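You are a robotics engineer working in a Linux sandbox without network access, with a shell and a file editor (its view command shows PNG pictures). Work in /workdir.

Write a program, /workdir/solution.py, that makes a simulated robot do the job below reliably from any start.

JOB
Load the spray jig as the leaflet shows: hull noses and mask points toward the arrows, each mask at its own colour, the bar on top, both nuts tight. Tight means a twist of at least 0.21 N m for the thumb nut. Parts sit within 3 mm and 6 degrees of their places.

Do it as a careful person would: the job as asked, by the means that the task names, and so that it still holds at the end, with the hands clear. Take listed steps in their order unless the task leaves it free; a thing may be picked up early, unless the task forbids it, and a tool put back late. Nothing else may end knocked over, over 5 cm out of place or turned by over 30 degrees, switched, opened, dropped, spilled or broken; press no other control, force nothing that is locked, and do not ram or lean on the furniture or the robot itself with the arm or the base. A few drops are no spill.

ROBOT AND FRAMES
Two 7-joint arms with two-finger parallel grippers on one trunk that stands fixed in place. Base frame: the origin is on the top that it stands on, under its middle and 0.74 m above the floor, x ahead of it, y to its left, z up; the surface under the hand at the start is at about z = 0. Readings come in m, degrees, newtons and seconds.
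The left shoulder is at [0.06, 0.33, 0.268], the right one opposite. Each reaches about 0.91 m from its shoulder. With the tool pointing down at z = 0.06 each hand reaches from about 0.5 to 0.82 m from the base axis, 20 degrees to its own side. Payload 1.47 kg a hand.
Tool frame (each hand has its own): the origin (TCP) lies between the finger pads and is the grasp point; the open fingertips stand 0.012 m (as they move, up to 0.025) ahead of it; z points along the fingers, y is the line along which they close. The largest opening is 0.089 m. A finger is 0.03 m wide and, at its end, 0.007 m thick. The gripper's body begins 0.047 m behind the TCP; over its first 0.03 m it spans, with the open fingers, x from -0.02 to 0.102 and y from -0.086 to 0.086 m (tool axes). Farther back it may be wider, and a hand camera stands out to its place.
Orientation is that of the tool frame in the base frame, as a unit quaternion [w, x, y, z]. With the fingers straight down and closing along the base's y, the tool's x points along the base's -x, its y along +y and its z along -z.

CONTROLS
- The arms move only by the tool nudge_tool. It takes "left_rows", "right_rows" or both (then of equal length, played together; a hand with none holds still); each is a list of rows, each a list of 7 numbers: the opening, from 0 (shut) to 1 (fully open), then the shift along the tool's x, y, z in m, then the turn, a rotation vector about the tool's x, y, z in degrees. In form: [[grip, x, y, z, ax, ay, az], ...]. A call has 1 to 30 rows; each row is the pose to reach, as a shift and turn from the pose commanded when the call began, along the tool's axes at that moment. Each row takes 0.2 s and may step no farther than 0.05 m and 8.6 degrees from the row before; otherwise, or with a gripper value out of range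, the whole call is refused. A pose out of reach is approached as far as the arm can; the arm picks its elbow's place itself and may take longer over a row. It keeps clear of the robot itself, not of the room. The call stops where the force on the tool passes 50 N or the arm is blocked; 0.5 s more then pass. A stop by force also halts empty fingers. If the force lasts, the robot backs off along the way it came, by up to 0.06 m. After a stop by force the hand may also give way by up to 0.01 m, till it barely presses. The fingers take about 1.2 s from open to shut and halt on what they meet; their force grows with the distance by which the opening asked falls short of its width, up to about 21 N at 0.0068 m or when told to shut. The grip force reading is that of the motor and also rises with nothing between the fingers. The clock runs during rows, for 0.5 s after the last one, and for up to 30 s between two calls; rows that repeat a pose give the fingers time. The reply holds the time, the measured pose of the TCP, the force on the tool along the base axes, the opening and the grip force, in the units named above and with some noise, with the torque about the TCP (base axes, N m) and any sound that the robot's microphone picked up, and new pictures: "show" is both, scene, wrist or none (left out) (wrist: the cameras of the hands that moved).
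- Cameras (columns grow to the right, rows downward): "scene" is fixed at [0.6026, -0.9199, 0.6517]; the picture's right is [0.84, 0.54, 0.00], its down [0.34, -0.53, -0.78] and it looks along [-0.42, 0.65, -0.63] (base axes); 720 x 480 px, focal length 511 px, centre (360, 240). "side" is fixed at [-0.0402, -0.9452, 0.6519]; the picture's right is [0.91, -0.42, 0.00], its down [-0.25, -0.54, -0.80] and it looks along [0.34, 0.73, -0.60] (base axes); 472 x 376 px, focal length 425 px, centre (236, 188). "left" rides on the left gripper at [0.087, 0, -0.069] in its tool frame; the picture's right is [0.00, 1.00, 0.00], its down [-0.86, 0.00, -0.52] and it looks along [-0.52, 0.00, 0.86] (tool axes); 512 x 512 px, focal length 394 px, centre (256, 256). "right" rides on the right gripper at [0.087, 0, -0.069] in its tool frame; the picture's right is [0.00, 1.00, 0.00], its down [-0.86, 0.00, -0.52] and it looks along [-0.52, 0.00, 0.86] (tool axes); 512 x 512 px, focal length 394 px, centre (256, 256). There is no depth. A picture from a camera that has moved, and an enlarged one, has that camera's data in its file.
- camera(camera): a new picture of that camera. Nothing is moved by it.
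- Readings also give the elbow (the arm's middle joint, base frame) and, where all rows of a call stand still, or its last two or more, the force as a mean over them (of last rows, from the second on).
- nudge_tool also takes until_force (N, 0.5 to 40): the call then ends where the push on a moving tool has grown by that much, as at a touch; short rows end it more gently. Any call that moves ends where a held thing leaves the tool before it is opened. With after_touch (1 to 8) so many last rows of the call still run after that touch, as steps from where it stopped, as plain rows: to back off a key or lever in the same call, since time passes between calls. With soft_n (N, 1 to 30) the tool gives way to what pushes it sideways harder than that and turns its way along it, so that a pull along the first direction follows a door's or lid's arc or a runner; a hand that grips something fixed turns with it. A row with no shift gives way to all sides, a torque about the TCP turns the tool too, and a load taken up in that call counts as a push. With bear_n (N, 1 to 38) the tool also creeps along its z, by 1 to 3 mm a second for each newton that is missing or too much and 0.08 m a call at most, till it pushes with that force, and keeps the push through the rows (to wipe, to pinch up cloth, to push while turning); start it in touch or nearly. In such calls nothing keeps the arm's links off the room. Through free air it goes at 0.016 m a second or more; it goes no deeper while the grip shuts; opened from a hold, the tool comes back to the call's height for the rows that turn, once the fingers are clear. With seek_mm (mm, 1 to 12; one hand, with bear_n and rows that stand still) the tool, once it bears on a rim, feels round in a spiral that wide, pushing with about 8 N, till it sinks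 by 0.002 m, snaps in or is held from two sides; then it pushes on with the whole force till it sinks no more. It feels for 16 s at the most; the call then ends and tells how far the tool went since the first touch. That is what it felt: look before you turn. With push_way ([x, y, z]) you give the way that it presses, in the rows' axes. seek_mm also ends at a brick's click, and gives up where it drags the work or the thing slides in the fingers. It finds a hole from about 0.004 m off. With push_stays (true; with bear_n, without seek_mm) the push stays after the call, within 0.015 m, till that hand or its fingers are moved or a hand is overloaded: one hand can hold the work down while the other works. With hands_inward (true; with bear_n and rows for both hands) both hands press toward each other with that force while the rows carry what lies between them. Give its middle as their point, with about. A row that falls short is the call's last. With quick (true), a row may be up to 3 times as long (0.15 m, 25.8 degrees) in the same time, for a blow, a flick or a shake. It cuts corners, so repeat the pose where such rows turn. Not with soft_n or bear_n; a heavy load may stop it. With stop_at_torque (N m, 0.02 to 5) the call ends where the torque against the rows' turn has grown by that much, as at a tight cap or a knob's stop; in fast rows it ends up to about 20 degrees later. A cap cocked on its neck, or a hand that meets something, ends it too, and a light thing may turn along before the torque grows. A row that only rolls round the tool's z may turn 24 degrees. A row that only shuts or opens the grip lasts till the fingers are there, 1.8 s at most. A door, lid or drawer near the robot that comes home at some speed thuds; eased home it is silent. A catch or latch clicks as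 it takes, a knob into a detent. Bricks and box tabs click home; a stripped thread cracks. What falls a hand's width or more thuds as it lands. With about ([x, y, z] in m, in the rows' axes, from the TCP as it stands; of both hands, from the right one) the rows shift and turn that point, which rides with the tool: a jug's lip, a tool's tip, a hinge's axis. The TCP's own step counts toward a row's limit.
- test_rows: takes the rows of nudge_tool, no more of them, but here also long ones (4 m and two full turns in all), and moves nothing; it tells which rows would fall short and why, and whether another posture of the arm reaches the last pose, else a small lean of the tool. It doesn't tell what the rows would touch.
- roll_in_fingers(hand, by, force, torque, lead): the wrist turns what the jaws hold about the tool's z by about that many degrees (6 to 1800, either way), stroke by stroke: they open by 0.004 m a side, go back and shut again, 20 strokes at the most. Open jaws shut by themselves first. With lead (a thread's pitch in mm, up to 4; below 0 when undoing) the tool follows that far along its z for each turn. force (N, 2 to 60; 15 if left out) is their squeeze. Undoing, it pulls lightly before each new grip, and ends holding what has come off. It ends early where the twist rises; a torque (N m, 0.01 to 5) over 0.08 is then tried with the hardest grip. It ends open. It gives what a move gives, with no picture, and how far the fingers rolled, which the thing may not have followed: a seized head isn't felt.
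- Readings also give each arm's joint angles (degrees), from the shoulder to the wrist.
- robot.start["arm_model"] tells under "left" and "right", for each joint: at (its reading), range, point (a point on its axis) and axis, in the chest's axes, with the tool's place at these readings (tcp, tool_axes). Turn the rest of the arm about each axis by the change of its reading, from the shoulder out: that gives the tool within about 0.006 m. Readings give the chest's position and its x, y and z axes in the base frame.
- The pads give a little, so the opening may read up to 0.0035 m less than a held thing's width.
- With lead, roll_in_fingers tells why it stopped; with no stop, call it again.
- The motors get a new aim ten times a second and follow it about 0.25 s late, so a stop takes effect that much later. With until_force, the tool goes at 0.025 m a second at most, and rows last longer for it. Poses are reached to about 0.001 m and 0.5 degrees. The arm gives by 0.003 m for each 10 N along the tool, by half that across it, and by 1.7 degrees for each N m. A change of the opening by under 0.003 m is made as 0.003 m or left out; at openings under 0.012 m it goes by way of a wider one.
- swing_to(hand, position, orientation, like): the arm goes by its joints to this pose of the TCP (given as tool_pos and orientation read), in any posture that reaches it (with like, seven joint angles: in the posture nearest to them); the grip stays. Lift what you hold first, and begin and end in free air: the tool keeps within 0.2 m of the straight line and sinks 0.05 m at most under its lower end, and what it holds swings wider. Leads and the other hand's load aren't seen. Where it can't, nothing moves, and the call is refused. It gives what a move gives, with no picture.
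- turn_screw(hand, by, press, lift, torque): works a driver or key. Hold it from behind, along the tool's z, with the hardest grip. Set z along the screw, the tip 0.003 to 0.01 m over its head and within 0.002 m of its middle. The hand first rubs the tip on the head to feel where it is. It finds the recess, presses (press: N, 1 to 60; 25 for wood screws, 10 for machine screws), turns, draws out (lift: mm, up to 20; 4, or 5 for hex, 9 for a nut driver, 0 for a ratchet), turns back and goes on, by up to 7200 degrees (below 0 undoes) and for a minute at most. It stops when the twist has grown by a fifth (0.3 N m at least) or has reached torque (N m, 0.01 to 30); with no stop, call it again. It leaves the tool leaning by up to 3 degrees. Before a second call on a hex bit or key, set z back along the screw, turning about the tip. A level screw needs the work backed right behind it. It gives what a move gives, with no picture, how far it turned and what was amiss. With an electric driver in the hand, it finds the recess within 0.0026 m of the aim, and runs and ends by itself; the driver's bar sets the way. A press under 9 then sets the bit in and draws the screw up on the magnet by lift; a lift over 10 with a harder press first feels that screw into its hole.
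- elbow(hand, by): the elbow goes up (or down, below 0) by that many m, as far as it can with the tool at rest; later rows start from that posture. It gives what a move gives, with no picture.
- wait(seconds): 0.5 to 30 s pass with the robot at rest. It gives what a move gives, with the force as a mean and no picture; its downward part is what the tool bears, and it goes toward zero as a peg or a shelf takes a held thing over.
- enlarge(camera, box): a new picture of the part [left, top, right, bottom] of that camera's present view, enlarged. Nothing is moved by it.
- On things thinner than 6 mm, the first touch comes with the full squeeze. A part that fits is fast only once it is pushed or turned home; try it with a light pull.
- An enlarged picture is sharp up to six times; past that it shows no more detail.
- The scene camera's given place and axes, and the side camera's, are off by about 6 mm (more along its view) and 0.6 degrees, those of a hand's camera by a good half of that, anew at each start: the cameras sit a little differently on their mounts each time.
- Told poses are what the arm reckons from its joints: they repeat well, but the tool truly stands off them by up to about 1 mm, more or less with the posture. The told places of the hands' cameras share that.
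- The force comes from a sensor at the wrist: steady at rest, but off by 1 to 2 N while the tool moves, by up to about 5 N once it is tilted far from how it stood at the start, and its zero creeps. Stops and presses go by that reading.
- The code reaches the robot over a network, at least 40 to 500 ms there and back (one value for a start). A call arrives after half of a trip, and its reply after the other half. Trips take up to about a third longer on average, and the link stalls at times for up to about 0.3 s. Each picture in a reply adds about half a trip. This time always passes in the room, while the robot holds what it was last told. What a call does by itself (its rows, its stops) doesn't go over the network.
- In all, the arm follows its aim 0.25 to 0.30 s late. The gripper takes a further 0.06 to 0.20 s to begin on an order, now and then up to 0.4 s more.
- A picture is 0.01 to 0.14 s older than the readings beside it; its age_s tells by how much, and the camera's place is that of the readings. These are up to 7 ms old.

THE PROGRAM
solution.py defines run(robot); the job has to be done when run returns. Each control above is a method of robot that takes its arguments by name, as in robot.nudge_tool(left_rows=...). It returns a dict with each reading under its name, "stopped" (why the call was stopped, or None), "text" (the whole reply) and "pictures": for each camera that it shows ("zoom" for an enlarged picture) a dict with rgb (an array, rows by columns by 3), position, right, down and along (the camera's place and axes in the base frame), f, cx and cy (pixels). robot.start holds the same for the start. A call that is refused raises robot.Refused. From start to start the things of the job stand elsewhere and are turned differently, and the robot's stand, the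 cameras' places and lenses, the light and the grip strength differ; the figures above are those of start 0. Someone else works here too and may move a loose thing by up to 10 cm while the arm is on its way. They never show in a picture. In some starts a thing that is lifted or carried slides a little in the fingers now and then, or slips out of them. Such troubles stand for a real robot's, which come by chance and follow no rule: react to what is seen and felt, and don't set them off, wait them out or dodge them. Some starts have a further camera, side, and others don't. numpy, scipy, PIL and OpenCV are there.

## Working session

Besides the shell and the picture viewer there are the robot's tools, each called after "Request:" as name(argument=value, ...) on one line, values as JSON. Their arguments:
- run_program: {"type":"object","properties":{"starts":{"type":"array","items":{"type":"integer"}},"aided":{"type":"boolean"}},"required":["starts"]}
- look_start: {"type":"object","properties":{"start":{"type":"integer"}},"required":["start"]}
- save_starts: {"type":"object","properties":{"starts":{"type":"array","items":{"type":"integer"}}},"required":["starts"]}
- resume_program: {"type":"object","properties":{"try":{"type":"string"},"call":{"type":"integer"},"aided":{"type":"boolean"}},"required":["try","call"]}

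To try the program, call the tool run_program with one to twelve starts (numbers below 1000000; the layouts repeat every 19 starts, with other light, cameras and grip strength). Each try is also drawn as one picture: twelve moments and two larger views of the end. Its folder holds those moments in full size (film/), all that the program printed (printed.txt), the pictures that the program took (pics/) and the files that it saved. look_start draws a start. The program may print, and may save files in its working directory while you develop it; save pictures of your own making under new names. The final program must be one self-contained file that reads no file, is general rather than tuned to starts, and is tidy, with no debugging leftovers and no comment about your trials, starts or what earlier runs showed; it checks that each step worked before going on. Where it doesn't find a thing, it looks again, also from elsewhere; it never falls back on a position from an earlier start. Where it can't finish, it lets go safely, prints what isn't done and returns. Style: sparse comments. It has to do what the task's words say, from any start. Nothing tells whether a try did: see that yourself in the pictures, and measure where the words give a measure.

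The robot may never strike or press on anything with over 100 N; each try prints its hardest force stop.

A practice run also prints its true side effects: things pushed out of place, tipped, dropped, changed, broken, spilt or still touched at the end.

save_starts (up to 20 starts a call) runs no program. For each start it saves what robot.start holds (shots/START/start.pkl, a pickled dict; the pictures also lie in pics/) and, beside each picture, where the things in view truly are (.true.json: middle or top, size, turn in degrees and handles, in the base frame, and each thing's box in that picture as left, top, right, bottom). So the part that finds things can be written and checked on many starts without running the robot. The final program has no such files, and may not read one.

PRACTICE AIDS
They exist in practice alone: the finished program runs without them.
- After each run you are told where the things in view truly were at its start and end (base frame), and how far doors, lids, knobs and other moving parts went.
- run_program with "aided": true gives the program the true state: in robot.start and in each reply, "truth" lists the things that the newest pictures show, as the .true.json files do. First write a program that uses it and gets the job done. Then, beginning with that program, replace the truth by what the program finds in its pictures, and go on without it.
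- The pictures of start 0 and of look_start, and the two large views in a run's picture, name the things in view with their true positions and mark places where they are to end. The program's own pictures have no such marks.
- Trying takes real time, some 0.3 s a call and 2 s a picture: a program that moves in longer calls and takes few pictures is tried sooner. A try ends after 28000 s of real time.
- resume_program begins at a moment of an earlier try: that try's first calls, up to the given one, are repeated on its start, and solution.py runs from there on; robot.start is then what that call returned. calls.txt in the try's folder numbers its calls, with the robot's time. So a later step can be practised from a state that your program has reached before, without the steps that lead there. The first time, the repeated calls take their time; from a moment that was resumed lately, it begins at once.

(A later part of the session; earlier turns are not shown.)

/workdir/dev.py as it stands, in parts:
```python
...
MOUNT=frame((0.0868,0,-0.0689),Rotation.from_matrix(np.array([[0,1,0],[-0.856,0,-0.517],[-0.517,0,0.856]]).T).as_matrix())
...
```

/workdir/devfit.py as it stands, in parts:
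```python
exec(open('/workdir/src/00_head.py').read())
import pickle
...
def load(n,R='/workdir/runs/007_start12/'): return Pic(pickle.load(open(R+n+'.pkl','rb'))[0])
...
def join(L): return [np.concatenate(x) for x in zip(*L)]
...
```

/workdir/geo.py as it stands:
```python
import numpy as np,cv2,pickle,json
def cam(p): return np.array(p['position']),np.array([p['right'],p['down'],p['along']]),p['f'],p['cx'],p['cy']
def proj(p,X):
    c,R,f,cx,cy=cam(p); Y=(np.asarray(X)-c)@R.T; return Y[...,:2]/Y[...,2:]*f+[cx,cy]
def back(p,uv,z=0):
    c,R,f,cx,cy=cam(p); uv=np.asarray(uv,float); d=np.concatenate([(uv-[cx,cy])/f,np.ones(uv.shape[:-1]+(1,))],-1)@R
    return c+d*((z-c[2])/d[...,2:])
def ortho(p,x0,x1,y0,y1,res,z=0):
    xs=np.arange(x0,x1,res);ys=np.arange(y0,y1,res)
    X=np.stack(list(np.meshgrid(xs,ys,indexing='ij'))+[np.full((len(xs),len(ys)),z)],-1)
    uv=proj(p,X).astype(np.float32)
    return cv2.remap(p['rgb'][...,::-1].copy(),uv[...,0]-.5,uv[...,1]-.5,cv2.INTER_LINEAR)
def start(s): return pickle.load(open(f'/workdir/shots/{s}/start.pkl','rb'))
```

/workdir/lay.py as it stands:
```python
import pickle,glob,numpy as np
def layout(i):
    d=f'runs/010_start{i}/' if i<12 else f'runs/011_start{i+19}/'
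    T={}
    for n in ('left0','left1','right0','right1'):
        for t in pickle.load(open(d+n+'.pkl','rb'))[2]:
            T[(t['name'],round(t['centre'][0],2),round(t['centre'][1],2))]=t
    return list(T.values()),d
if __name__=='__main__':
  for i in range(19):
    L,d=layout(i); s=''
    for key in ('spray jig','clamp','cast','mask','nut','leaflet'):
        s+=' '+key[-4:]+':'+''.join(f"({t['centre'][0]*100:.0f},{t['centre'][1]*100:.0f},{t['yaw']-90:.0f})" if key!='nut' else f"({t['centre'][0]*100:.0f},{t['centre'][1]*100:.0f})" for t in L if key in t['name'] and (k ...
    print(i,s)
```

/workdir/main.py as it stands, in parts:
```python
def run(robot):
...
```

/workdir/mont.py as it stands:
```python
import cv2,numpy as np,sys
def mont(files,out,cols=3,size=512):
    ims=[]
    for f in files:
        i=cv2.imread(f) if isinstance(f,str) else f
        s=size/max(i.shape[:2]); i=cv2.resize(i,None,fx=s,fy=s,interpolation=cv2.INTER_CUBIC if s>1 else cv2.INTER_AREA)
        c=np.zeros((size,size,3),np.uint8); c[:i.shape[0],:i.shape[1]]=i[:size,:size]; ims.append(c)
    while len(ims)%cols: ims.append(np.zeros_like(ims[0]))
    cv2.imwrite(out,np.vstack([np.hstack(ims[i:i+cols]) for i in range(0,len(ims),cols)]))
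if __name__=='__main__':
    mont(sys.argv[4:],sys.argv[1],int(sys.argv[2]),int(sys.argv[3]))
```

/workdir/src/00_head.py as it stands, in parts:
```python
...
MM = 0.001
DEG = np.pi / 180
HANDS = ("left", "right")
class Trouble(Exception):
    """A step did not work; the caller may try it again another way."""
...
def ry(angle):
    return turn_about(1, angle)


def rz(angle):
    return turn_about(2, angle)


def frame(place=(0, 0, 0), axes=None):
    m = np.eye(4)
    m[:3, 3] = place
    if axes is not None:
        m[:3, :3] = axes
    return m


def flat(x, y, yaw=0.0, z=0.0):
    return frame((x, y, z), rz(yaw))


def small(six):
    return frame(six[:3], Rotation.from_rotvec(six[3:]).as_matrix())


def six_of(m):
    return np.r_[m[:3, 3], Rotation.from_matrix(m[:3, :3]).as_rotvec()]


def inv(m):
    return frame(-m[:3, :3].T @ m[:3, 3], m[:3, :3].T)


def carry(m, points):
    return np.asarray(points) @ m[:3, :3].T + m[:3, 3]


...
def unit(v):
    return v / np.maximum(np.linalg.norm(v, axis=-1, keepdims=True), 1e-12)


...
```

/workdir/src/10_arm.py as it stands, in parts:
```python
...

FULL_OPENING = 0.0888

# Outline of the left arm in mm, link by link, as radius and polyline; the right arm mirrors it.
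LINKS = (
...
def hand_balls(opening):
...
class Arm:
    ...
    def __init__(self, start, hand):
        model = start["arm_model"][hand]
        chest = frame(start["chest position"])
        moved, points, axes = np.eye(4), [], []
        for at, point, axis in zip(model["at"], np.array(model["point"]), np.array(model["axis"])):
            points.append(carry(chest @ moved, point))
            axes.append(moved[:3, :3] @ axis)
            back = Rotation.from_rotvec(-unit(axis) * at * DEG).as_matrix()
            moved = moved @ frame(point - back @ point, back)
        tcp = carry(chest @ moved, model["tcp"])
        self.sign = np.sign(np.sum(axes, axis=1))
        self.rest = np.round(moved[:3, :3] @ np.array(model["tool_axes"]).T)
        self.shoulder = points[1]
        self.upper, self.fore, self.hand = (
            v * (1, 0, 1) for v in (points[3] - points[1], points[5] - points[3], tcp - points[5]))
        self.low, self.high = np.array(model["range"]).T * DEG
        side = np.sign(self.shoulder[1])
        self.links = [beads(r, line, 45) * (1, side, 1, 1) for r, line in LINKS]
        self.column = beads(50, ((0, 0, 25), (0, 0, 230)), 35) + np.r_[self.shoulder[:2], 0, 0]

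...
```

View /workdir/v/a.png

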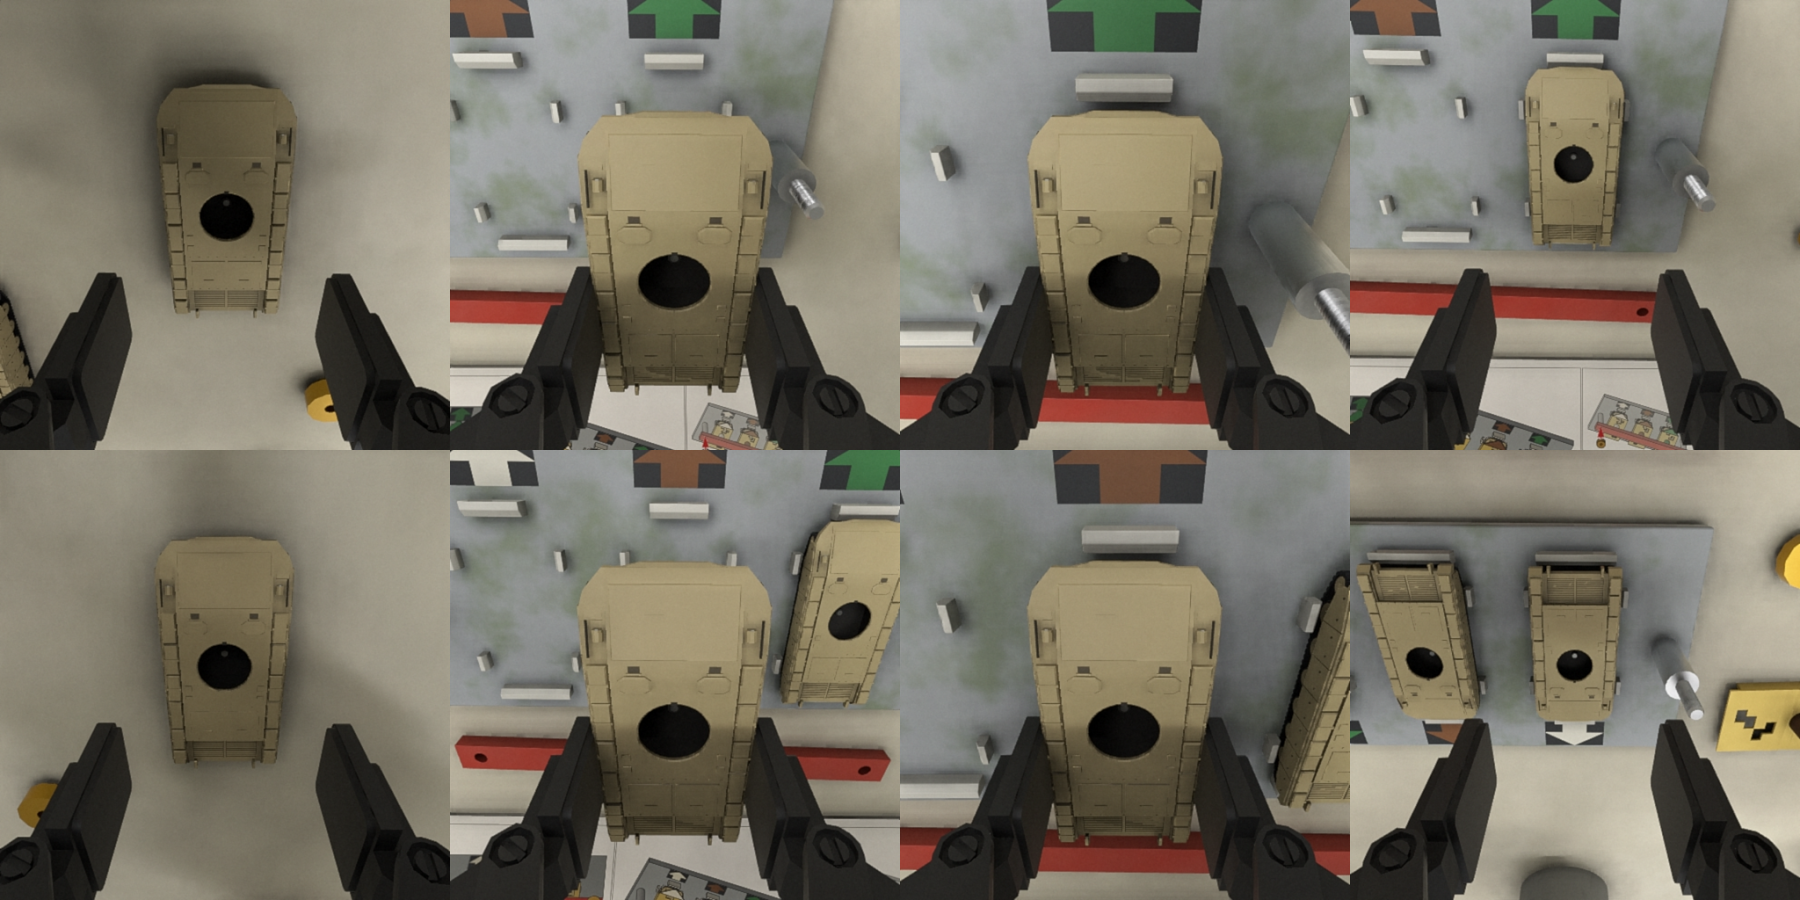

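```bash
cd /workdir && python3 - <<'E'
exec(open('src/00_head.py').read())
import geo
np.set_printoptions(precision=4,suppress=True,linewidth=200)
for i in (0,1,2,3,7,9):
    st=geo.start(i)
    for h in HANDS[:1]:
        p=st['pictures'][h]; w,x,y,z=st[h+'_orientation']; T=frame(st[h+'_tool_pos'],Rotation.from_quat([x,y,z,w]).as_matrix())
        C=frame(p['position'],np.array([p['right'],p['down'],p['along']]).T); M=inv(T)@C
        print(i,M[:3,3],M[:3,2],M[:3,0],p['f'],p['cx'],p['rgb'].shape,st[h+'_orientation'])
E
cat > src/20_vision.py <<'E'

# ---------------------------------------------------------------- pictures

ANY = (-9, 9)

# Ranges of log red/green, log blue/green and log brightness, each relative to the table top.
COLOURS = {
    "sand": ((0.01, 0.145), (-0.30, -0.075), (-1.1, 9)),
    "gold": ((-0.02, 0.38), (-9, -0.28), ANY),
    "red": ((0.42, 9), ANY, ANY),
    "green": ((-9, -0.15), ANY, ANY),
    "brown": ((0.14, 0.42), (-0.42, 0.05), ANY),
    "white": ((-0.1, 0.06), (-0.12, 0.2), (-0.55, 9)),
    "steel": ((-0.16, -0.027), (-0.03, 0.3), (-0.7, 9)),
    "paper": ((-0.06, 0.03), (0.028, 0.16), (-0.55, 9)),
    "dark": (ANY, ANY, (-9, -0.8)),
}


def camera_frame(picture):
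    axes = np.array([picture["right"], picture["down"], picture["along"]]).T
    return frame(picture["position"], Rotation.from_matrix(axes).as_matrix())


def blurred(image, sigma):
    return cv2.GaussianBlur(image, (0, 0), sigma)


def sample(image, pixels):
    at = (pixels.reshape(len(pixels), -1, 2) - 0.5).astype(np.float32)
    return cv2.remap(image, at[..., 0], at[..., 1], cv2.INTER_LINEAR).reshape(pixels.shape[:-1] + image.shape[2:])


class Eye:
    """A hand's camera: its told mount, how far it truly sits off that, and its colour cast."""

    def __init__(self, picture, tool):
        self.mount = inv(tool) @ camera_frame(picture)
        self.error = np.eye(4)
        self.calibrated = False
        self.cast = None


class View:
    """One picture; shown marks the pixels that nothing is known to cover."""

    def __init__(self, eye, picture, opening):
        self.eye, self.told = eye, camera_frame(picture)
        self.tool = self.told @ inv(eye.mount)
        self.rgb = picture["rgb"].astype(np.float32)
        self.f, self.centre = picture["f"], np.array([picture["cx"], picture["cy"]])
        log = np.log(self.rgb + 6)
        self.tones = np.dstack([log[..., 0] - log[..., 1], log[..., 2] - log[..., 1], log.mean(2)])
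        self.tones[..., 2] -= np.percentile(self.tones[..., 2], 72)
        self.shown = np.pad(np.ones(np.subtract(log.shape[:2], 6), np.float32), 3)
        self.hide_fingers(opening)

    @property
    def camera(self):
        return self.told @ self.eye.error

    def pixels(self, points):
        local = carry(inv(self.camera), points)
        return np.clip(local[..., :2] / np.maximum(local[..., 2:], MM) * self.f + self.centre, -3e4, 3e4)

    def scale(self, point):
        """Pixels to the metre at a point."""
        return self.f / max(0.05, carry(inv(self.camera), point)[2])

    def hide(self, points, margin=4):
        outline = cv2.convexHull(self.pixels(points).astype(np.int32))
        cv2.fillConvexPoly(self.shown, outline, 0)
        cv2.polylines(self.shown, [outline], True, 0, 2 * margin)

    def hide_fingers(self, opening):
        near = np.zeros(self.shown.shape, np.uint8)
        for *at, radius in hand_balls(opening)[FINGERS]:
            at = carry(self.tool, at)
            cv2.circle(near, self.pixels(at).astype(int).tolist(), int((radius + 0.009) * self.scale(at)), 1, -1)
        dark = near & (blurred(self.tones[..., 2], 1.0) < -0.75)
        dark = cv2.morphologyEx(dark, cv2.MORPH_OPEN, np.ones((5, 5), np.uint8))
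        _, labels = cv2.connectedComponents(dark)
        fingers = np.isin(labels, np.r_[labels[-1], labels[:, 0], labels[:, -1]]) & (dark > 0)
        self.shown[cv2.dilate(fingers.astype(np.uint8), np.ones((9, 9), np.uint8)) > 0] = 0

    def likeness(self, colour, sigma):
        """For each pixel, from -1 where it is not of that colour to 1 where it is."""
        if colour == "rough":
            grain = np.abs(blurred(self.tones[..., 2], 0.5) - blurred(self.tones[..., 2], 2.5))
            return np.clip(blurred(grain, sigma) / 0.05, 0, 1)
        tones = blurred(self.tones, sigma) - np.r_[self.eye.cast, 0]
        low, high = np.array(COLOURS[colour]).T
        inside = np.minimum(tones - low, high - tones) / (0.02, 0.025, 0.15)
        return np.clip(inside.min(2), -1, 1).astype(np.float32)


def floor_grid(xs, ys, z):
    return np.stack([*np.meshgrid(xs, ys, indexing="ij"), np.full((len(xs), len(ys)), z)], -1)


def mosaic(views, images, points):
    """Values at points, mostly from the view that looks straightest at them, and how well they are seen."""
    total, weights, seen = 0, 1e-20, 0
    for view, image in zip(views, images):
        pixels = view.pixels(points)
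        shown = sample(view.shown, pixels)
        weight = shown * (1 + (((pixels - view.centre) / view.f) ** 2).sum(-1)) ** -16
        total, weights, seen = total + weight * sample(image, pixels), weights + weight, np.maximum(seen, shown)
    return (total / weights).astype(np.float32), seen


def table_edge(views, axis, run, band):
    """The first dark seam across the table along run, or the end of what is in sight."""
    points = floor_grid(run, band, 0.0) if axis == 0 else floor_grid(band, run, 0.0).swapaxes(0, 1)
    light, seen = mosaic(views, [view.tones[..., 2] for view in views], points)
    depth = np.minimum(light[:-12], light[12:]) - light[6:-6]
    seen = (seen[:-12] > 0.9) & (seen[12:] > 0.9)
    for at, dips, usable in zip(run[6:], depth, seen):
        if usable.sum() > 6 and np.mean(dips[usable] > 0.12) > 0.5:
            return at
    return run[6:-6][seen.sum(1) > 6][-1]


def search(views, kind, low, high, z=0.0, count=1, turns=None):
    """The best places for a thing between the corners low and high, with scores up to 1."""
    cell = kind.cell
    radius = max(np.hypot(*points[:, :2].T).max() for _, _, points in kind.spots)
    pad = int(radius / cell) + 2
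    xs, ys = (np.arange(a - pad * cell, b + pad * cell, cell) for a, b in zip(low, high))
    middle = np.r_[xs.mean(), ys.mean(), z]
    images, maps, probes = {}, {}, []
    for colour, weight, points in kind.spots:
        if colour not in images:
            images[colour] = [v.likeness(colour, max(0.8, 0.5 * cell * v.scale(middle))) for v in views]
        for x, y, height in points:
            if (colour, height) not in maps:
                maps[colour, height] = np.multiply(*mosaic(views, images[colour], floor_grid(xs, ys, z + height)))
            probes.append((maps[colour, height], complex(x, y) / cell, weight / len(points)))
    first, last = turns or (0, kind.period)
    best = np.full((len(xs) - 2 * pad, len(ys) - 2 * pad), -1, np.float32)
    yaws = np.zeros_like(best)
    for yaw in np.arange(first, last, 1.5 * cell / radius):
        score = np.zeros_like(best)
        for image, at, weight in probes:
            at *= np.exp(1j * yaw)
            i, j = pad + round(at.real), pad + round(at.imag)
            cv2.scaleAdd(image[i:i + score.shape[0], j:j + score.shape[1]], weight, score, score)
        yaws[score > best] = yaw
        best = np.maximum(best, score)
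    found = []
    for _ in range(count):
        i, j = np.unravel_index(blurred(best, 0.7).argmax(), best.shape)
        found.append((float(best[i, j]), flat(xs[i + pad], ys[j + pad], yaws[i, j], z)))
        cv2.circle(best, (int(j), int(i)), int(kind.spacing / cell), -1, -1)
    return found


@dataclass
class Fit:
    """A measured pose, the share of its edges that were seen there, and its covariance in its own axes."""
    pose: np.ndarray
    support: float
    spread: np.ndarray

    @property
    def doubt(self):
        return np.sqrt(self.spread[0, 0] + self.spread[1, 1])


def edges_seen(view, edges, pose, reach):
    """Looks across each edge for the step in colour; gives the edge's points, normals and pixels."""
    profile, along, outward, tint = edges
    world, each = carry(pose, profile), np.arange(len(profile))
    pixels = view.pixels(world)
    tangent, away = (view.pixels(world[:, 0] + 1e-4 * v @ pose[:3, :3].T) - pixels[:, 0] for v in (along, outward))
    tangent = unit(tangent)
    normal = tangent[:, ::-1] * (1, -1)
    normal *= np.sign((away * normal).sum(1, keepdims=True))
    outermost = (pixels * normal[:, None]).sum(2).argmax(1)
    points, pixels = profile[each, outermost], pixels[each, outermost]
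    steps = np.arange(-reach - 1.5, reach + 1.6, 0.5)
    lines = pixels[:, None] + steps[:, None] * normal[:, None]
    colours = np.mean([sample(view.rgb, lines + k * tangent[:, None]) for k in (-1.5, 0, 1.5)], axis=0)
    change, steps = colours[:, :-4] - colours[:, 4:], steps[2:-2]
    sharpness = np.where(tint.any(1, keepdims=True), (change * unit(tint)[:, None]).sum(2),
                         np.linalg.norm(change, axis=2))
    peak = (sharpness * np.exp(-0.5 * (steps / reach) ** 2))[:, 1:-1].argmax(1) + 1
    a, b, c = (sharpness[each, peak + k] for k in (-1, 0, 1))
    offset = steps[peak] + 0.5 * np.clip(0.5 * (a - c) / np.minimum(a - 2 * b + c, -1e-6), -1, 1)
    found = pixels + offset[:, None] * normal
    shown = np.minimum(sample(view.shown, pixels), sample(view.shown, found)) > 0.9
    clear = shown & (b > 6)
    return points[clear], normal[clear], found[clear], shown.sum()


def fit(view, edges, guess, leeway, reach=0.004):
    """Fits a thing's edges to a picture; leeway is how far each of its six freedoms may be from the guess."""
    pose, prior, scale = guess, np.diag(np.power(leeway, -2.0)), view.scale(guess[:3, 3])
    support, information = 0.0, prior
    for width in np.geomspace(max(3.0, reach * scale), 2.0, 6):
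        points, normal, found, shown = edges_seen(view, edges, pose, width)
        if len(points) < 12:
            return Fit(guess, 0.0, np.linalg.inv(prior))
        for _ in range(5):
            placed = inv(view.camera) @ pose
            local = carry(placed, points)
            ray, zoom = local[:, :2] / local[:, 2:], view.f / local[:, 2]
            miss = ((ray * view.f + view.centre - found) * normal).sum(1)
            slope = np.c_[normal, -(normal * ray).sum(1)] * zoom[:, None] @ placed[:3, :3]
            slope = np.c_[slope, np.cross(points, slope)]
            noise = np.hypot(0.4, 0.15 * MM * zoom)
            weight = 1 / (1 + (miss / np.maximum(noise, width / 4)) ** 2) ** 2 / (2 * noise) ** 2
            information = slope.T @ (slope * weight[:, None]) + prior
            pull = slope.T @ (miss * weight) + prior @ six_of(inv(guess) @ pose)
            pose = pose @ small(-np.linalg.solve(information, pull))
        support = np.sum(np.abs(miss) < 1.5 * noise + 0.3) / shown
    return Fit(pose, support, np.linalg.inv(information))
E
cat > src/25_things.py <<'E'

# ---------------------------------------------------------------- the things, in mm

def edge(a, b, count, tint=(0, 0, 0), profile=((0, 0),), margin=0.1):
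    """Samples of an edge with the thing on its left; profile lists (out, up) steps that may form the skyline."""
    a, b = np.array(a, float), np.array(b, float)
    along = unit(b - a)
    outward = unit(np.array([along[1], -along[0], 0]))
    points = a + np.linspace(margin, 1 - margin, count)[:, None] * (b - a)
    points = np.stack([points + outward * out + (0, 0, up) for out, up in (profile * 3)[:3]], 1)
    return [(points * MM, *(np.tile(v, (count, 1)) for v in (along, outward, tint)))]


def outline(corners, z, counts, *args, **keys):
    sides = zip(corners, corners[1:] + corners[:1], counts)
    return [e for a, b, count in sides if count for e in edge((*a, z), (*b, z), count, *args, **keys)]


def rim(x, radius, z, count, *args):
    corners = (circle(radius / np.cos(np.pi / count), count, 0)[:, :2] / MM + (x, 0)).tolist()
    return outline(corners, z, [1] * count, *args, margin=0.5)


def joined(edges):
    return [np.concatenate(column) for column in zip(*edges)]


def oblong(x0, x1, y0, y1):
    return [(x0, y0), (x1, y0), (x1, y1), (x0, y1)]


def grid(xs, ys, *zs):
    return np.array([(x, y, z) for x in xs for y in ys for z in zs], float) * MM


def circle(radius, count, z):
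    angles = np.arange(count) * 2 * np.pi / count
    return np.c_[radius * np.cos(angles), radius * np.sin(angles), np.full(count, z)] * MM


def border(x0, x1, half, z, nx, ny):
    return np.vstack([grid(np.linspace(x0, x1, nx + 2)[1:-1], (-half, half), z),
                      grid((x0, x1), np.linspace(-half, half, ny + 2)[1:-1], z)])


@dataclass
class Kind:
    """How a thing looks: colours at spots, for finding it, and edges, for measuring it."""
    name: str
    spots: list
    edges: list
    corners: np.ndarray
    spacing: float
    cell: float = 2 * MM
    period: float = 2 * np.pi


NESTS = (-90, 0, 90)
STUD = 148
BRIGHT, DARK, GOLD, RED = (1, 1, 1), (-1, -1, -1), (1, 1, -2.2), (1, -1, -0.3)


def jig_edges():
    edges = outline(oblong(-72.5, 82.7, -163.7, 163.7), 14.2, (16, 32, 16, 32), (-1, 0, 1.1),
                    ((0, 0), (1, -1.5), (1, -14)), 0.04)
    for y in NESTS:
        for s in (-1, 1):
            for corners in (((59, 8.9), (69.3, 8.9), (69.3, 22), (59, 22)), ((69.3, 22), (82, 0), (82, 22))):
                corners = [(cx, y + s * cy) for cx, cy in corners][::s]
                edges += outline(corners, 14.2, [3] * len(corners), DARK, margin=0.25)
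            for x in (25, -36):
                corners = oblong(x - 5, x + 5, y + s * 28, y + s * 30)[::s]
                edges += outline(corners, 21.7, (0, 1, 3, 1) if s > 0 else (3, 1, 0, 1), BRIGHT, margin=0.3)
        edges += outline(oblong(50.5, 53, y - 14, y + 14), 24.7, (1, 4, 1, 0), BRIGHT, margin=0.3)
        edges += outline(oblong(-61, -58.5, y - 22, y + 22), 22.6, (1, 0, 1, 6), BRIGHT, margin=0.3)
    return joined(edges)


def hull_edges():
    side = dict(profile=((0, 0), (0, -13.5)))
    return joined(rim(0, 10.6, 21.3, 32, DARK) + edge((-50, -24.8, 19.5), (35, -24.8, 19.5), 16, **side)
                  + edge((35, 24.8, 19.5), (-50, 24.8, 19.5), 16, **side) + edge((48, -15, 13.5), (48, 15, 13.5), 6))


def mask_edges():
    side = ((0, 0), (0, -11))
    return joined(outline(oblong(-58, 38, -28.6, 28.6), 11.3, (0, 12, 0, 12), GOLD)
                  + edge((-48, -28.6, 11.3), (30, -28.6, 11.3), 14, GOLD, side)
                  + edge((30, 28.6, 11.3), (-48, 28.6, 11.3), 14, GOLD, side)
                  + outline([(38, -28.6), (58, -3), (58, 3), (38, 28.6)], 11.3, (5, 0, 5, 0))
                  + rim(0, 9, 29, 20, (-1, -1, 2.2), ((0, 0), (0, -17.7))))


def on_card(ys, ups):
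    return grid((0,), ys, *ups) @ ry(LEAN).T


LEAN = 36 * DEG
LEAFLET = Kind(
    "leaflet",
    [("paper", 0.25, on_card(np.linspace(-190, 190, 9), (14,))),
     ("paper", 0.25, on_card((-200, 200), (30, 90, 150, 210))),
     ("paper", -0.25, on_card(np.linspace(-190, 190, 9), (-8,))),
     ("paper", -0.25, on_card((-220, 220), (30, 90, 150, 210)))],
    joined(outline([(0, 210), (0, -210)], 3, (30, 0)) + edge((0, -210, 3), (190, -210, 265), 20)
           + edge((190, -210, 265), (190, 210, 265), 30) + edge((190, 210, 265), (0, 210, 3), 20)),
    np.vstack([on_card((-210, 210), (0, 327)), grid((190,), (-210, 210), 0)]), 0.2, 4 * MM)
JAR = Kind("jar", [("dark", 0.5, circle(18, 8, 72)), ("dark", -0.5, circle(36, 12, 72))],
           [], grid((-28, 28), (-28, 28), 0, 72), 0.05, 3 * MM, 0.01)
JIG = Kind(
    "jig",
    [("steel", 0.35, border(-64, 52, 156, 14, 4, 10)), ("steel", -0.35, border(-84, 94, 175, 7, 5, 10)),
     ("steel", -0.15, grid((66,), [y + d for y in NESTS for d in (-15, 0, 15)], 14)),
     ("steel", 0.15, grid((-48,), [y + d for y in NESTS for d in (-15, 0, 15)], 14))],
    jig_edges(), grid((-74, 84), (-165, 165), 0, 25), 0.2, 4 * MM)
HULL = Kind(
    "hull",
    [("dark", 0.25, circle(6, 6, 21)), ("sand", 0.35, grid((-46, -32, -18, 18, 30, 41), (-18, 0, 18), 20)),
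     ("sand", -0.3, border(-63, 56, 33, 10, 6, 3)),
     ("rough", 0.15, grid((-48, -44, -40), (-12, -6, 0, 6, 12), 20)),
     ("rough", -0.15, grid((32, 36, 40), (-12, -6, 0, 6, 12), 20))],
    hull_edges(), grid((-56, 48), (-25, 25), 0, 22), 0.045)
MASKS = {colour: Kind(
    f"{colour} mask",
    [("gold", 0.3, border(-53, 33, 23, 11, 5, 4)), ("gold", -0.25, border(-66, 45, 37, 6, 5, 4)),
     (colour, 0.2, grid((44,), (-10, 0, 10), 11)), (colour, 0.25, circle(5, 6, 29))],
    mask_edges(), grid((-58, 58), (-29, 29), 0, 12), 0.05) for colour in ("green", "brown", "white")}
BAR = Kind(
    "bar",
    [("red", 0.4, grid(np.linspace(-130, 130, 8), (-6, 6), 12)), ("red", 0.1, grid((-159, 159), (-6, 6), 12)),
     ("red", -0.4, grid(np.linspace(-150, 150, 8), (-21, 21), 6)), ("red", -0.1, grid((-173, 173), (-6, 6), 6))],
    joined(outline(oblong(-165, 165, -12, 12), 12, (50, 5, 50, 5), RED, ((0, 0), (0, -12)), 0.1)
           + rim(STUD, 4.9, 12, 16, (-1, 0, 0)) + rim(-STUD, 4.9, 12, 16, (-1, 0, 0))),
    grid((-165, 165), (-12, 12), 0, 12), 0.1, 3 * MM, np.pi)
NUT = Kind(
    "nut", [("gold", 0.5, circle(10, 8, 15)), ("gold", -0.5, circle(24, 12, 7))],
    joined(rim(0, 14.7, 15, 40, (1, 0.3, -1.5), ((0, 0), (0, -15))) + rim(0, 4.25, 15, 16, (-1, -1, 0))),
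    grid((-15, 15), (-15, 15), 0, 15), 0.028, 1.5 * MM, 0.01)
E
python3 - <<'E'
s=open('/workdir/src/10_arm.py').read()
s=s.replace("FULL_OPENING = 0.0888\n","FULL_OPENING = 0.0888\nFINGERS = slice(9, None)\n")
open('/workdir/src/10_arm.py','w').write(s)
exec(open('/workdir/src/00_head.py').read()+s)
print((hand_balls(.05)[:12]*1000).round())
E
```

```text
0 [ 0.0864 -0.0007 -0.0692] [-0.5159  0.0006  0.8566] [-0.0002  1.     -0.0009] 394.3 256.0 (512, 512, 3) [0.0, 0.0, 1.0, 0.0]
1 [ 0.0863  0.0008 -0.0695] [-0.5164  0.0004  0.8564] [0.0009 1.     0.0001] 394.3 256.0 (512, 512, 3) [0.0, 0.0, 1.0, 0.0]
2 [ 0.0872 -0.0005 -0.069 ] [-0.5171 -0.0003  0.8559] [-0.0002  1.      0.0003] 394.3 256.0 (512, 512, 3) [0.001, -0.001, 1.0, -0.001]
3 [ 0.0865  0.0006 -0.0692] [-0.5171  0.0008  0.8559] [ 0.0005  1.     -0.0007] 394.3 256.0 (512, 512, 3) [0.0, 0.0, 1.0, 0.0]
7 [ 0.0865 -0.0007 -0.0692] [-0.5164  0.      0.8563] [0.0008 1.     0.0005] 394.3 256.0 (512, 512, 3) [0.0, 0.0, 1.0, 0.0]
9 [ 0.0861  0.0008 -0.0693] [-0.5174 -0.001   0.8557] [-0.0023  1.     -0.0001] 394.3 256.0 (512, 512, 3) [0.0, -0.001, 1.0, 0.0]
[[   0.  -26.  -72.   27.]
 [   0.    0.  -72.   27.]
 [   0.   26.  -72.   27.]
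 [   0.  -20. -110.   31.]
 [   0.   20. -110.   31.]
 [ -32.    0.  -88.   20.]
 [  85.    0.  -72.   19.]
 [  58.    0.  -90.   10.]
 [   0.  -37.  -21.    9.]
 [   0.  -44.  -28.    9.]
 [   0.  -51.  -35.    9.]
 [   0.  -57.  -41.    9.]]
```

```bash
cd /workdir && sed -i 's/FINGERS = slice(9, None)/FINGERS = slice(8, None)/' src/10_arm.py && python3 - <<'E'
exec(open('src/00_head.py').read())
import pickle
np.set_printoptions(precision=2,suppress=True,linewidth=200)
M0=None
for n in 'h0_pre h0_hover h0_low h1_near h1_low h2_low m0_near m0_low m2_low b_low n_low'.split():
    p,st,_=pickle.load(open(f'runs/015_start1/{n}.pkl','rb')); h='left'
    w,x,y,z=st[h+'_orientation']; T=frame(st[h+'_tool_pos'],Rotation.from_quat([x,y,z,w]).as_matrix())
    C=frame(p['position'],Rotation.from_matrix(np.array([p['right'],p['down'],p['along']]).T).as_matrix()); M=inv(T)@C
    M0=M if M0 is None else M0
    print(n,M[:3,3]*1000,six_of(inv(M0)@M)[3:]/DEG,p['position'],p['right'],[k for k in p if k not in('rgb',)] if n=='n_low' else '')
E
```

```text
h0_pre [ 86.6   -0.74 -69.3 ] [0. 0. 0.] [0.59 0.41 0.21] [-0. -1. -0.] 
h0_hover [ 86.36   0.9  -69.27] [ 0.06 -0.09 -0.14] [0.25 0.17 0.21] [0. 1. 0.] 
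h0_low [ 86.56   0.77 -69.57] [ 0.08 -0.   -0.11] [0.25 0.17 0.13] [0. 1. 0.] 
h1_near [ 86.21   0.2  -69.48] [-0.   -0.12 -0.06] [0.19 0.31 0.14] [-0.65  0.76 -0.  ] 
h1_low [ 86.28   0.73 -69.25] [ 0.11 -0.07 -0.19] [0.25 0.08 0.13] [0.01 1.   0.  ] 
h2_low [ 86.56  -1.07 -69.47] [0.03 0.01 0.02] [ 0.42 -0.01  0.13] [ 0. -1. -0.] 
m0_near [ 86.52  -0.48 -69.58] [-0.09 -0.06 -0.03] [ 0.32 -0.36  0.15] [-0.5  -0.86 -0.  ] 
m0_low [ 86.11  -0.15 -69.17] [-0.1 -0.1  0. ] [0.32 0.08 0.15] [-1. -0. -0.] 
m2_low [ 86.64   0.6  -69.22] [ 0.06 -0.08 -0.12] [ 0.23 -0.01  0.15] [0.01 1.   0.  ] 
b_low [ 85.8   -0.33 -69.26] [ 0.05 -0.03 -0.  ] [ 0.32 -0.01  0.18] [-1.  0.  0.] 
n_low [ 86.1   -0.35 -69.6 ] [0.03 0.04 0.03] [ 0.32 -0.15  0.18] [-1.  0.  0.] ['position', 'right', 'down', 'along', 'f', 'cx', 'cy', 'age_s']
```

```bash
cd /workdir && python3 - <<'E'
s=open('src/20_vision.py').read()
s=s.replace('''    """A hand's camera: its told mount, how far it truly sits off that, and its colour cast."""

    def __init__(self, picture, tool):
        self.mount = inv(tool) @ camera_frame(picture)
''','''    """A hand's camera: how far it truly sits off its told place, and its colour cast."""

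    def __init__(self):
''').replace("self.told @ inv(eye.mount)","self.told @ inv(MOUNT)").replace("ANY = (-9, 9)\n","MOUNT = frame((0.0866, 0, -0.0692), ry(-31.1 * DEG) @ rz(90 * DEG))\nANY = (-9, 9)\n")
open('src/20_vision.py','w').write(s)
E
cat > lib.py <<'E'
import glob,pickle,json,time,sys
for f in sorted(glob.glob('/workdir/src/*.py')): exec(compile(open(f).read(),f,'exec'))
from lay import layout
from mont import mont
np.set_printoptions(precision=2,suppress=True,linewidth=200)
def pose(t): return flat(*t['centre'][:2],(t['yaw']-90)*DEG)
def true0(i):
    out=[]
    for f in glob.glob(f"/workdir/shots/{i}/pics/*.true.json"): out+=json.load(open(f))["things"]
    return out
def true_pose(t):
    n=t['name']; P=pose(t); P[2,3]=t['foot_top_z'][0]
    if n=='spray jig': return P@flat(-.005,0)
    if 'cast' in n: return P@flat(.004,0)
    if 'bar' in n: return P@flat(0,0,np.pi/2)
    if 'leaf' in n: return P@flat(.0965,0,np.pi)
    return P
def draw(v,kind,P,z=1,im=None,col=(255,0,255)):
    if im is None:
        im=v.rgb[...,::-1].astype(np.uint8).copy(); im[v.shown<.5]=im[v.shown<.5]*.5+(60,0,0); im=cv2.resize(im,None,fx=z,fy=z,interpolation=cv2.INTER_CUBIC)
    pts=kind.edges[0][:,0] if len(kind.edges) else kind.spots[0][2]
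    for q in v.pixels(carry(P,pts)): cv2.circle(im,tuple(int(a) for a in (q*z-.5)*16),12,col,-1,cv2.LINE_AA,4)
    return im
E
cat > src/28_room.py <<'E'

# ---------------------------------------------------------------- the room

def box(place, corners):
    low, high = corners.min(0), corners.max(0)
    return place @ frame((low + high) / 2), (high - low) / 2


class Room:
    """The table's edges and the tall things on it. Until it is surveyed, all but its near part is barred."""

    def __init__(self):
        self.back, self.left, self.right = 0.64, 0.485, -0.6
        self.leaflet = None
        self.jars = []

    def survey(self, views):
        score, place = search(views, LEAFLET, (0.3, -0.4), (0.7, 0.4), turns=(-0.5, 0.5))[0]
        if score < 0.5:
            raise Trouble("the leaflet isn't in sight")
        view = max(views, key=lambda v: v.shown.mean() - abs(v.camera[1, 3] - place[1, 3]))
        self.leaflet = fit(view, LEAFLET.edges, place, leeway(6, 0.1, 0.01, 2), 0.012).pose
        self.screen(views)
        run, along = np.arange(0.3, 0.95, 2 * MM), np.arange(0.1, 0.6, 0.005)
        self.left, self.right = table_edge(views, 1, run + 0.1, along), table_edge(views, 1, -run - 0.1, along)
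        self.back = table_edge(views, 0, run + 0.28, np.arange(-0.8, self.left - 0.02, 0.005))
        self.jars = [place for score, place in search(views, JAR, *self.bounds(0.15), count=5) if score > 0.5]

    def screen(self, views):
        for view in views if self.leaflet is not None else ():
            view.hide(carry(self.leaflet, LEAFLET.corners))

    def bounds(self, near=-0.04):
        return np.array([near, self.right]), np.array([self.back, self.left])

    def tall(self):
        far = np.array([2, 2, 2.0])
        boxes = [(flat(self.back + 2, 0), far), (flat(0, self.left + 2), far),
                 (flat(0, self.right - 2.15), far * (1, 1, 0.14))]
        if self.leaflet is None:
            return boxes + [(flat(2.42, 0), far * (1, 1, 0.135))]
        card = self.leaflet @ frame(axes=ry(LEAN))
        return boxes + [box(card, grid((-8, 8), (-216, 216), 0, 332)),
                        box(self.leaflet, grid((100, 190), (-150, 150), 0, 130)),
                        *(box(jar, JAR.corners) for jar in self.jars)]
E
python3 - <<'E'
s=open('/workdir/src/20_vision.py').read()
s=s.replace('''def fit(view, edges, guess, leeway, reach=0.004):
    """Fits a thing's edges to a picture; leeway is how far each of its six freedoms may be from the guess."""
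    pose, prior, scale = guess, np.diag(np.power(leeway, -2.0)), view.scale(guess[:3, 3])''','''def leeway(across, up, tilt, yaw):
    """How far a guess may be off, from mm and degrees."""
    return np.array([across * MM, across * MM, up * MM, tilt * DEG, tilt * DEG, yaw * DEG])


def fit(view, edges, guess, freedom, reach=0.004):
    """Fits a thing's edges to a picture."""
    pose, prior, scale = guess, np.diag(freedom ** -2), view.scale(guess[:3, 3])''')
s=s.replace('''    def likeness(''','''    def learn_cast(self):
        """Takes the camera's colour cast from the table top below it."""
        x, y = self.camera[:2, 3]
        pixels = self.pixels(floor_grid(np.linspace(0.15, 0.5, 40), np.linspace(y - 0.14, y + 0.14, 40), 0.0))
        tones = sample(blurred(self.tones, 1.5), pixels)[sample(self.shown, pixels) > 0.9][::3, :2]
        alike = np.linalg.norm(tones[:, None] - tones, axis=2) < 0.025
        self.eye.cast = np.median(tones[alike[alike.sum(1).argmax()]], axis=0)

    def likeness(''').replace("        x, y = self.camera[:2, 3]\n","        y = self.camera[1, 3]\n")
open('/workdir/src/20_vision.py','w').write(s)
E
cat > t13.py <<'E'
from lib import *
def overview(i):
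    L,d=layout(i); V=[]
    for h in HANDS:
        e=Eye()
        for k in '01':
            raw,st,_=pickle.load(open(d+h+k+'.pkl','rb')); V.append(View(e,raw,st[h+'_width']))
            if k=='0': V[-1].learn_cast()
    return L,V
if __name__=='__main__':
  for i in range(int(sys.argv[1]),19,2):
    L,V=overview(i); t0=time.time(); room=Room(); T={t['name']:t for t in true0(i)+L}
    def err(P,ts,per=360):
        Q=min((true_pose(t) for t in ts),key=lambda Q:np.linalg.norm((Q-P)[:2,3])); d=six_of(inv(Q)@P)
        return f'{np.hypot(*d[:2])/MM:.0f}'+(f'/{(d[5]/DEG+per/2)%per-per/2:.0f}' if per else '')
    sc=search(V,LEAFLET,(.3,-.4),(.7,.4),turns=(-.5,.5))[0]
    room.survey(V); jar=T.get('green paint jar',{'centre':[0,0]})['centre']
    s=f"{i} leaf {sc[0]:.2f} {err(sc[1],[T['spray jig leaflet']])} {err(room.leaflet,[T['spray jig leaflet']])} edges {room.back-jar[0]:.3f} {room.left-jar[1]:.3f} {room.right-jar[1]:.3f} jars {len(room.jars)}"
    for kind,key,n,per in [(JIG,'spray jig',1,360),(BAR,'bar',1,180),(HULL,'cast',3,360),(NUT,'nut',2,0)]+[(MASKS[c],c+' spray',1,360) for c in MASKS]:
        F=search(V,kind,*room.bounds(),count=n+1); ts=[t for t in L if key in t['name'] and 'leaf' not in t['name']]
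        s+=f' |{kind.name[:3]} '+' '.join(f'{a:.2f}:{err(P,ts,per)}'[1:] for a,P in F[:n])+f' ({F[n][0]:.1f})'
    print(s,f'{time.time()-t0:.0f}s',flush=True)
E
export OMP_NUM_THREADS=1 OPENBLAS_NUM_THREADS=1; python3 t13.py 0 > /tmp/a0 & python3 t13.py 1 > /tmp/a1; wait; sort -n /tmp/a0 /tmp/a1
```

```text
0 leaf 0.86 7/1 7/0 edges 0.086 0.924 -0.278 jars 3 |jig .95:7/1 (0.5) |bar .00:4/-0 (0.6) |hul .02:5/0 .01:4/4 .98:3/-2 (0.4) |nut .00:8 .00:2 (0.8) |gre .00:10/-0 (0.3) |bro .99:9/-2 (0.2) |whi .98:9/1 (0.7) 9s
1 leaf 0.83 6/1 5/-0 edges 0.082 0.934 -0.290 jars 3 |jig .91:5/1 (0.5) |bar .00:4/-0 (0.6) |hul .01:6/1 .01:6/0 .00:4/3 (0.4) |nut .00:5 .00:3 (0.8) |gre .00:4/-5 (0.2) |bro .97:4/-0 (0.2) |whi .94:5/-3 (0.7) 9s
2 leaf 0.76 0/-1 2/0 edges 0.088 0.920 -0.280 jars 3 |jig .90:4/0 (0.5) |bar .94:3/-1 (0.6) |hul .01:6/-0 .01:5/0 .99:8/-2 (0.4) |nut .00:5 .99:4 (0.8) |gre .99:4/5 (0.2) |bro .93:5/-2 (0.2) |whi .95:4/6 (0.7) 9s
3 leaf 0.79 4/1 7/0 edges 0.082 0.932 -0.286 jars 3 |jig .87:7/1 (0.5) |bar .00:2/1 (0.6) |hul .02:5/2 .01:6/-3 .00:9/-2 (0.4) |nut .00:4 .00:1 (0.8) |gre .98:2/2 (0.2) |bro .00:2/-5 (0.2) |whi .96:2/4 (0.7) 8s
4 leaf 0.85 2/-1 2/-0 edges 0.078 0.922 -0.282 jars 3 |jig .88:8/1 (0.5) |bar .00:5/-0 (0.6) |hul .02:8/2 .01:7/-4 .01:6/2 (0.4) |nut .00:6 .98:3 (0.8) |gre .98:2/-5 (0.3) |bro .93:2/-3 (0.2) |whi .94:1/-7 (0.7) 8s
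5 leaf 0.89 5/-0 5/-0 edges 0.084 0.930 -0.282 jars 3 |jig .90:4/1 (0.5) |bar .00:3/0 (0.6) |hul .02:3/-0 .02:6/-0 .92:6/-1 (0.5) |nut .00:4 .99:5 (0.8) |gre .00:7/-1 (0.3) |bro .99:6/-1 (0.2) |whi .94:5/1 (0.7) 8s
6 leaf 0.89 4/0 6/-0 edges 0.080 0.922 -0.282 jars 3 |jig .87:2/1 (0.5) |bar .00:3/-0 (0.6) |hul .01:3/-1 .01:4/0 .00:6/1 (0.4) |nut .00:2 .00:4 (0.8) |gre .97:3/-0 (0.3) |bro .96:4/3 (0.2) |whi .96:2/4 (0.7) 7s
7 leaf 0.77 5/-0 2/0 edges 0.084 0.926 -0.282 jars 3 |jig .91:5/1 (0.5) |bar .98:4/-1 (0.6) |hul .00:2/-1 .00:2/-3 .00:3/-1 (0.4) |nut .00:3 .99:2 (0.8) |gre .00:4/4 (0.2) |bro .92:3/-3 (0.2) |whi .94:5/-5 (0.7) 9s
8 leaf 0.80 6/-0 3/-0 edges 0.082 0.932 -0.278 jars 3 |jig .92:6/1 (0.5) |bar .00:5/0 (0.6) |hul .01:4/0 .01:4/-0 .02:7/4 (0.4) |nut .00:6 .00:5 (0.8) |gre .99:8/-3 (0.2) |bro .97:6/5 (0.2) |whi .94:6/6 (0.7) 8s
9 leaf 0.70 7/0 9/0 edges 0.082 0.922 -0.282 jars 3 |jig .89:4/1 (0.5) |bar .00:6/-0 (0.6) |hul .99:7/1 .00:8/-0 .94:7/-4 (0.4) |nut .00:6 .00:2 (0.8) |gre .00:5/-2 (0.2) |bro .00:3/-3 (0.2) |whi .98:3/-1 (0.7) 6s
10 leaf 0.83 6/1 5/-0 edges 0.086 0.926 -0.288 jars 3 |jig .88:1/3 (0.5) |bar .98:4/2 (0.6) |hul .99:2/3 .01:0/0 .99:1/4 (0.4) |nut .00:1 .00:6 (0.8) |gre .00:5/0 (0.3) |bro .97:4/-0 (0.2) |whi .95:5/5 (0.7) 8s
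11 leaf 0.84 6/-0 3/-0 edges 0.080 0.926 -0.284 jars 3 |jig .88:11/1 (0.5) |bar .00:7/-1 (0.6) |hul .02:7/1 .01:5/1 .01:5/-3 (0.4) |nut .00:5 .97:5 (0.8) |gre .99:1/5 (0.3) |bro .90:3/-5 (0.2) |whi .95:2/-5 (0.6) 8s
12 leaf 0.88 9/-2 8/-0 edges 0.080 0.928 -0.276 jars 3 |jig .94:9/1 (0.5) |bar .96:10/-1 (0.5) |hul .02:6/0 .02:4/2 .01:5/-0 (0.4) |nut .00:4 .90:6 (0.8) |gre .98:8/-1 (0.2) |bro .88:7/-2 (0.2) |whi .95:6/-6 (0.7) 8s
13 leaf 0.70 8/-1 6/0 edges 0.080 0.930 -0.284 jars 3 |jig .90:1/0 (0.5) |bar .98:2/-0 (0.6) |hul .03:4/-1 .02:4/-0 .02:3/-3 (0.4) |nut .00:2 .00:4 (0.8) |gre .00:1/5 (0.2) |bro .98:3/1 (0.2) |whi .94:2/-6 (0.7) 7s
14 leaf 0.80 5/-0 3/0 edges 0.076 0.922 -0.282 jars 3 |jig .90:4/1 (0.5) |bar .99:2/0 (0.6) |hul .02:7/2 .01:3/0 .01:5/-1 (0.4) |nut .00:4 .00:4 (0.8) |gre .99:6/-2 (0.2) |bro .95:6/-1 (0.2) |whi .96:8/6 (0.7) 7s
15 leaf 0.85 2/0 6/0 edges 0.088 0.928 -0.284 jars 3 |jig .88:1/1 (0.5) |bar .00:4/-1 (0.6) |hul .02:2/4 .02:3/-0 .00:3/4 (0.4) |nut .00:4 .00:6 (0.9) |gre .00:7/5 (0.2) |bro .96:5/7 (0.2) |whi .96:5/3 (0.7) 7s
16 leaf 0.91 5/-0 3/0 edges 0.086 0.926 -0.290 jars 3 |jig .93:2/1 (0.5) |bar .99:1/1 (0.6) |hul .01:3/-2 .01:3/1 .00:2/-1 (0.4) |nut .00:8 .00:2 (0.8) |gre .00:6/1 (0.2) |bro .97:5/-0 (0.2) |whi .97:7/2 (0.7) 6s
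17 leaf 0.79 10/-1 7/0 edges 0.076 0.934 -0.280 jars 3 |jig .85:1/1 (0.5) |bar .98:7/-1 (0.6) |hul .01:7/1 .99:5/2 .98:4/0 (0.4) |nut .00:6 .99:4 (0.8) |gre .00:6/3 (0.2) |bro .82:6/-1 (0.2) |whi .97:8/1 (0.7) 6s
18 leaf 0.73 6/-0 4/0 edges 0.082 0.926 -0.284 jars 3 |jig .90:3/1 (0.5) |bar .00:3/-0 (0.6) |hul .01:3/-1 .01:2/0 .99:5/-4 (0.4) |nut .00:4 .00:2 (0.8) |gre .00:3/-1 (0.2) |bro .97:3/-7 (0.2) |whi .95:3/7 (0.7) 7s
```

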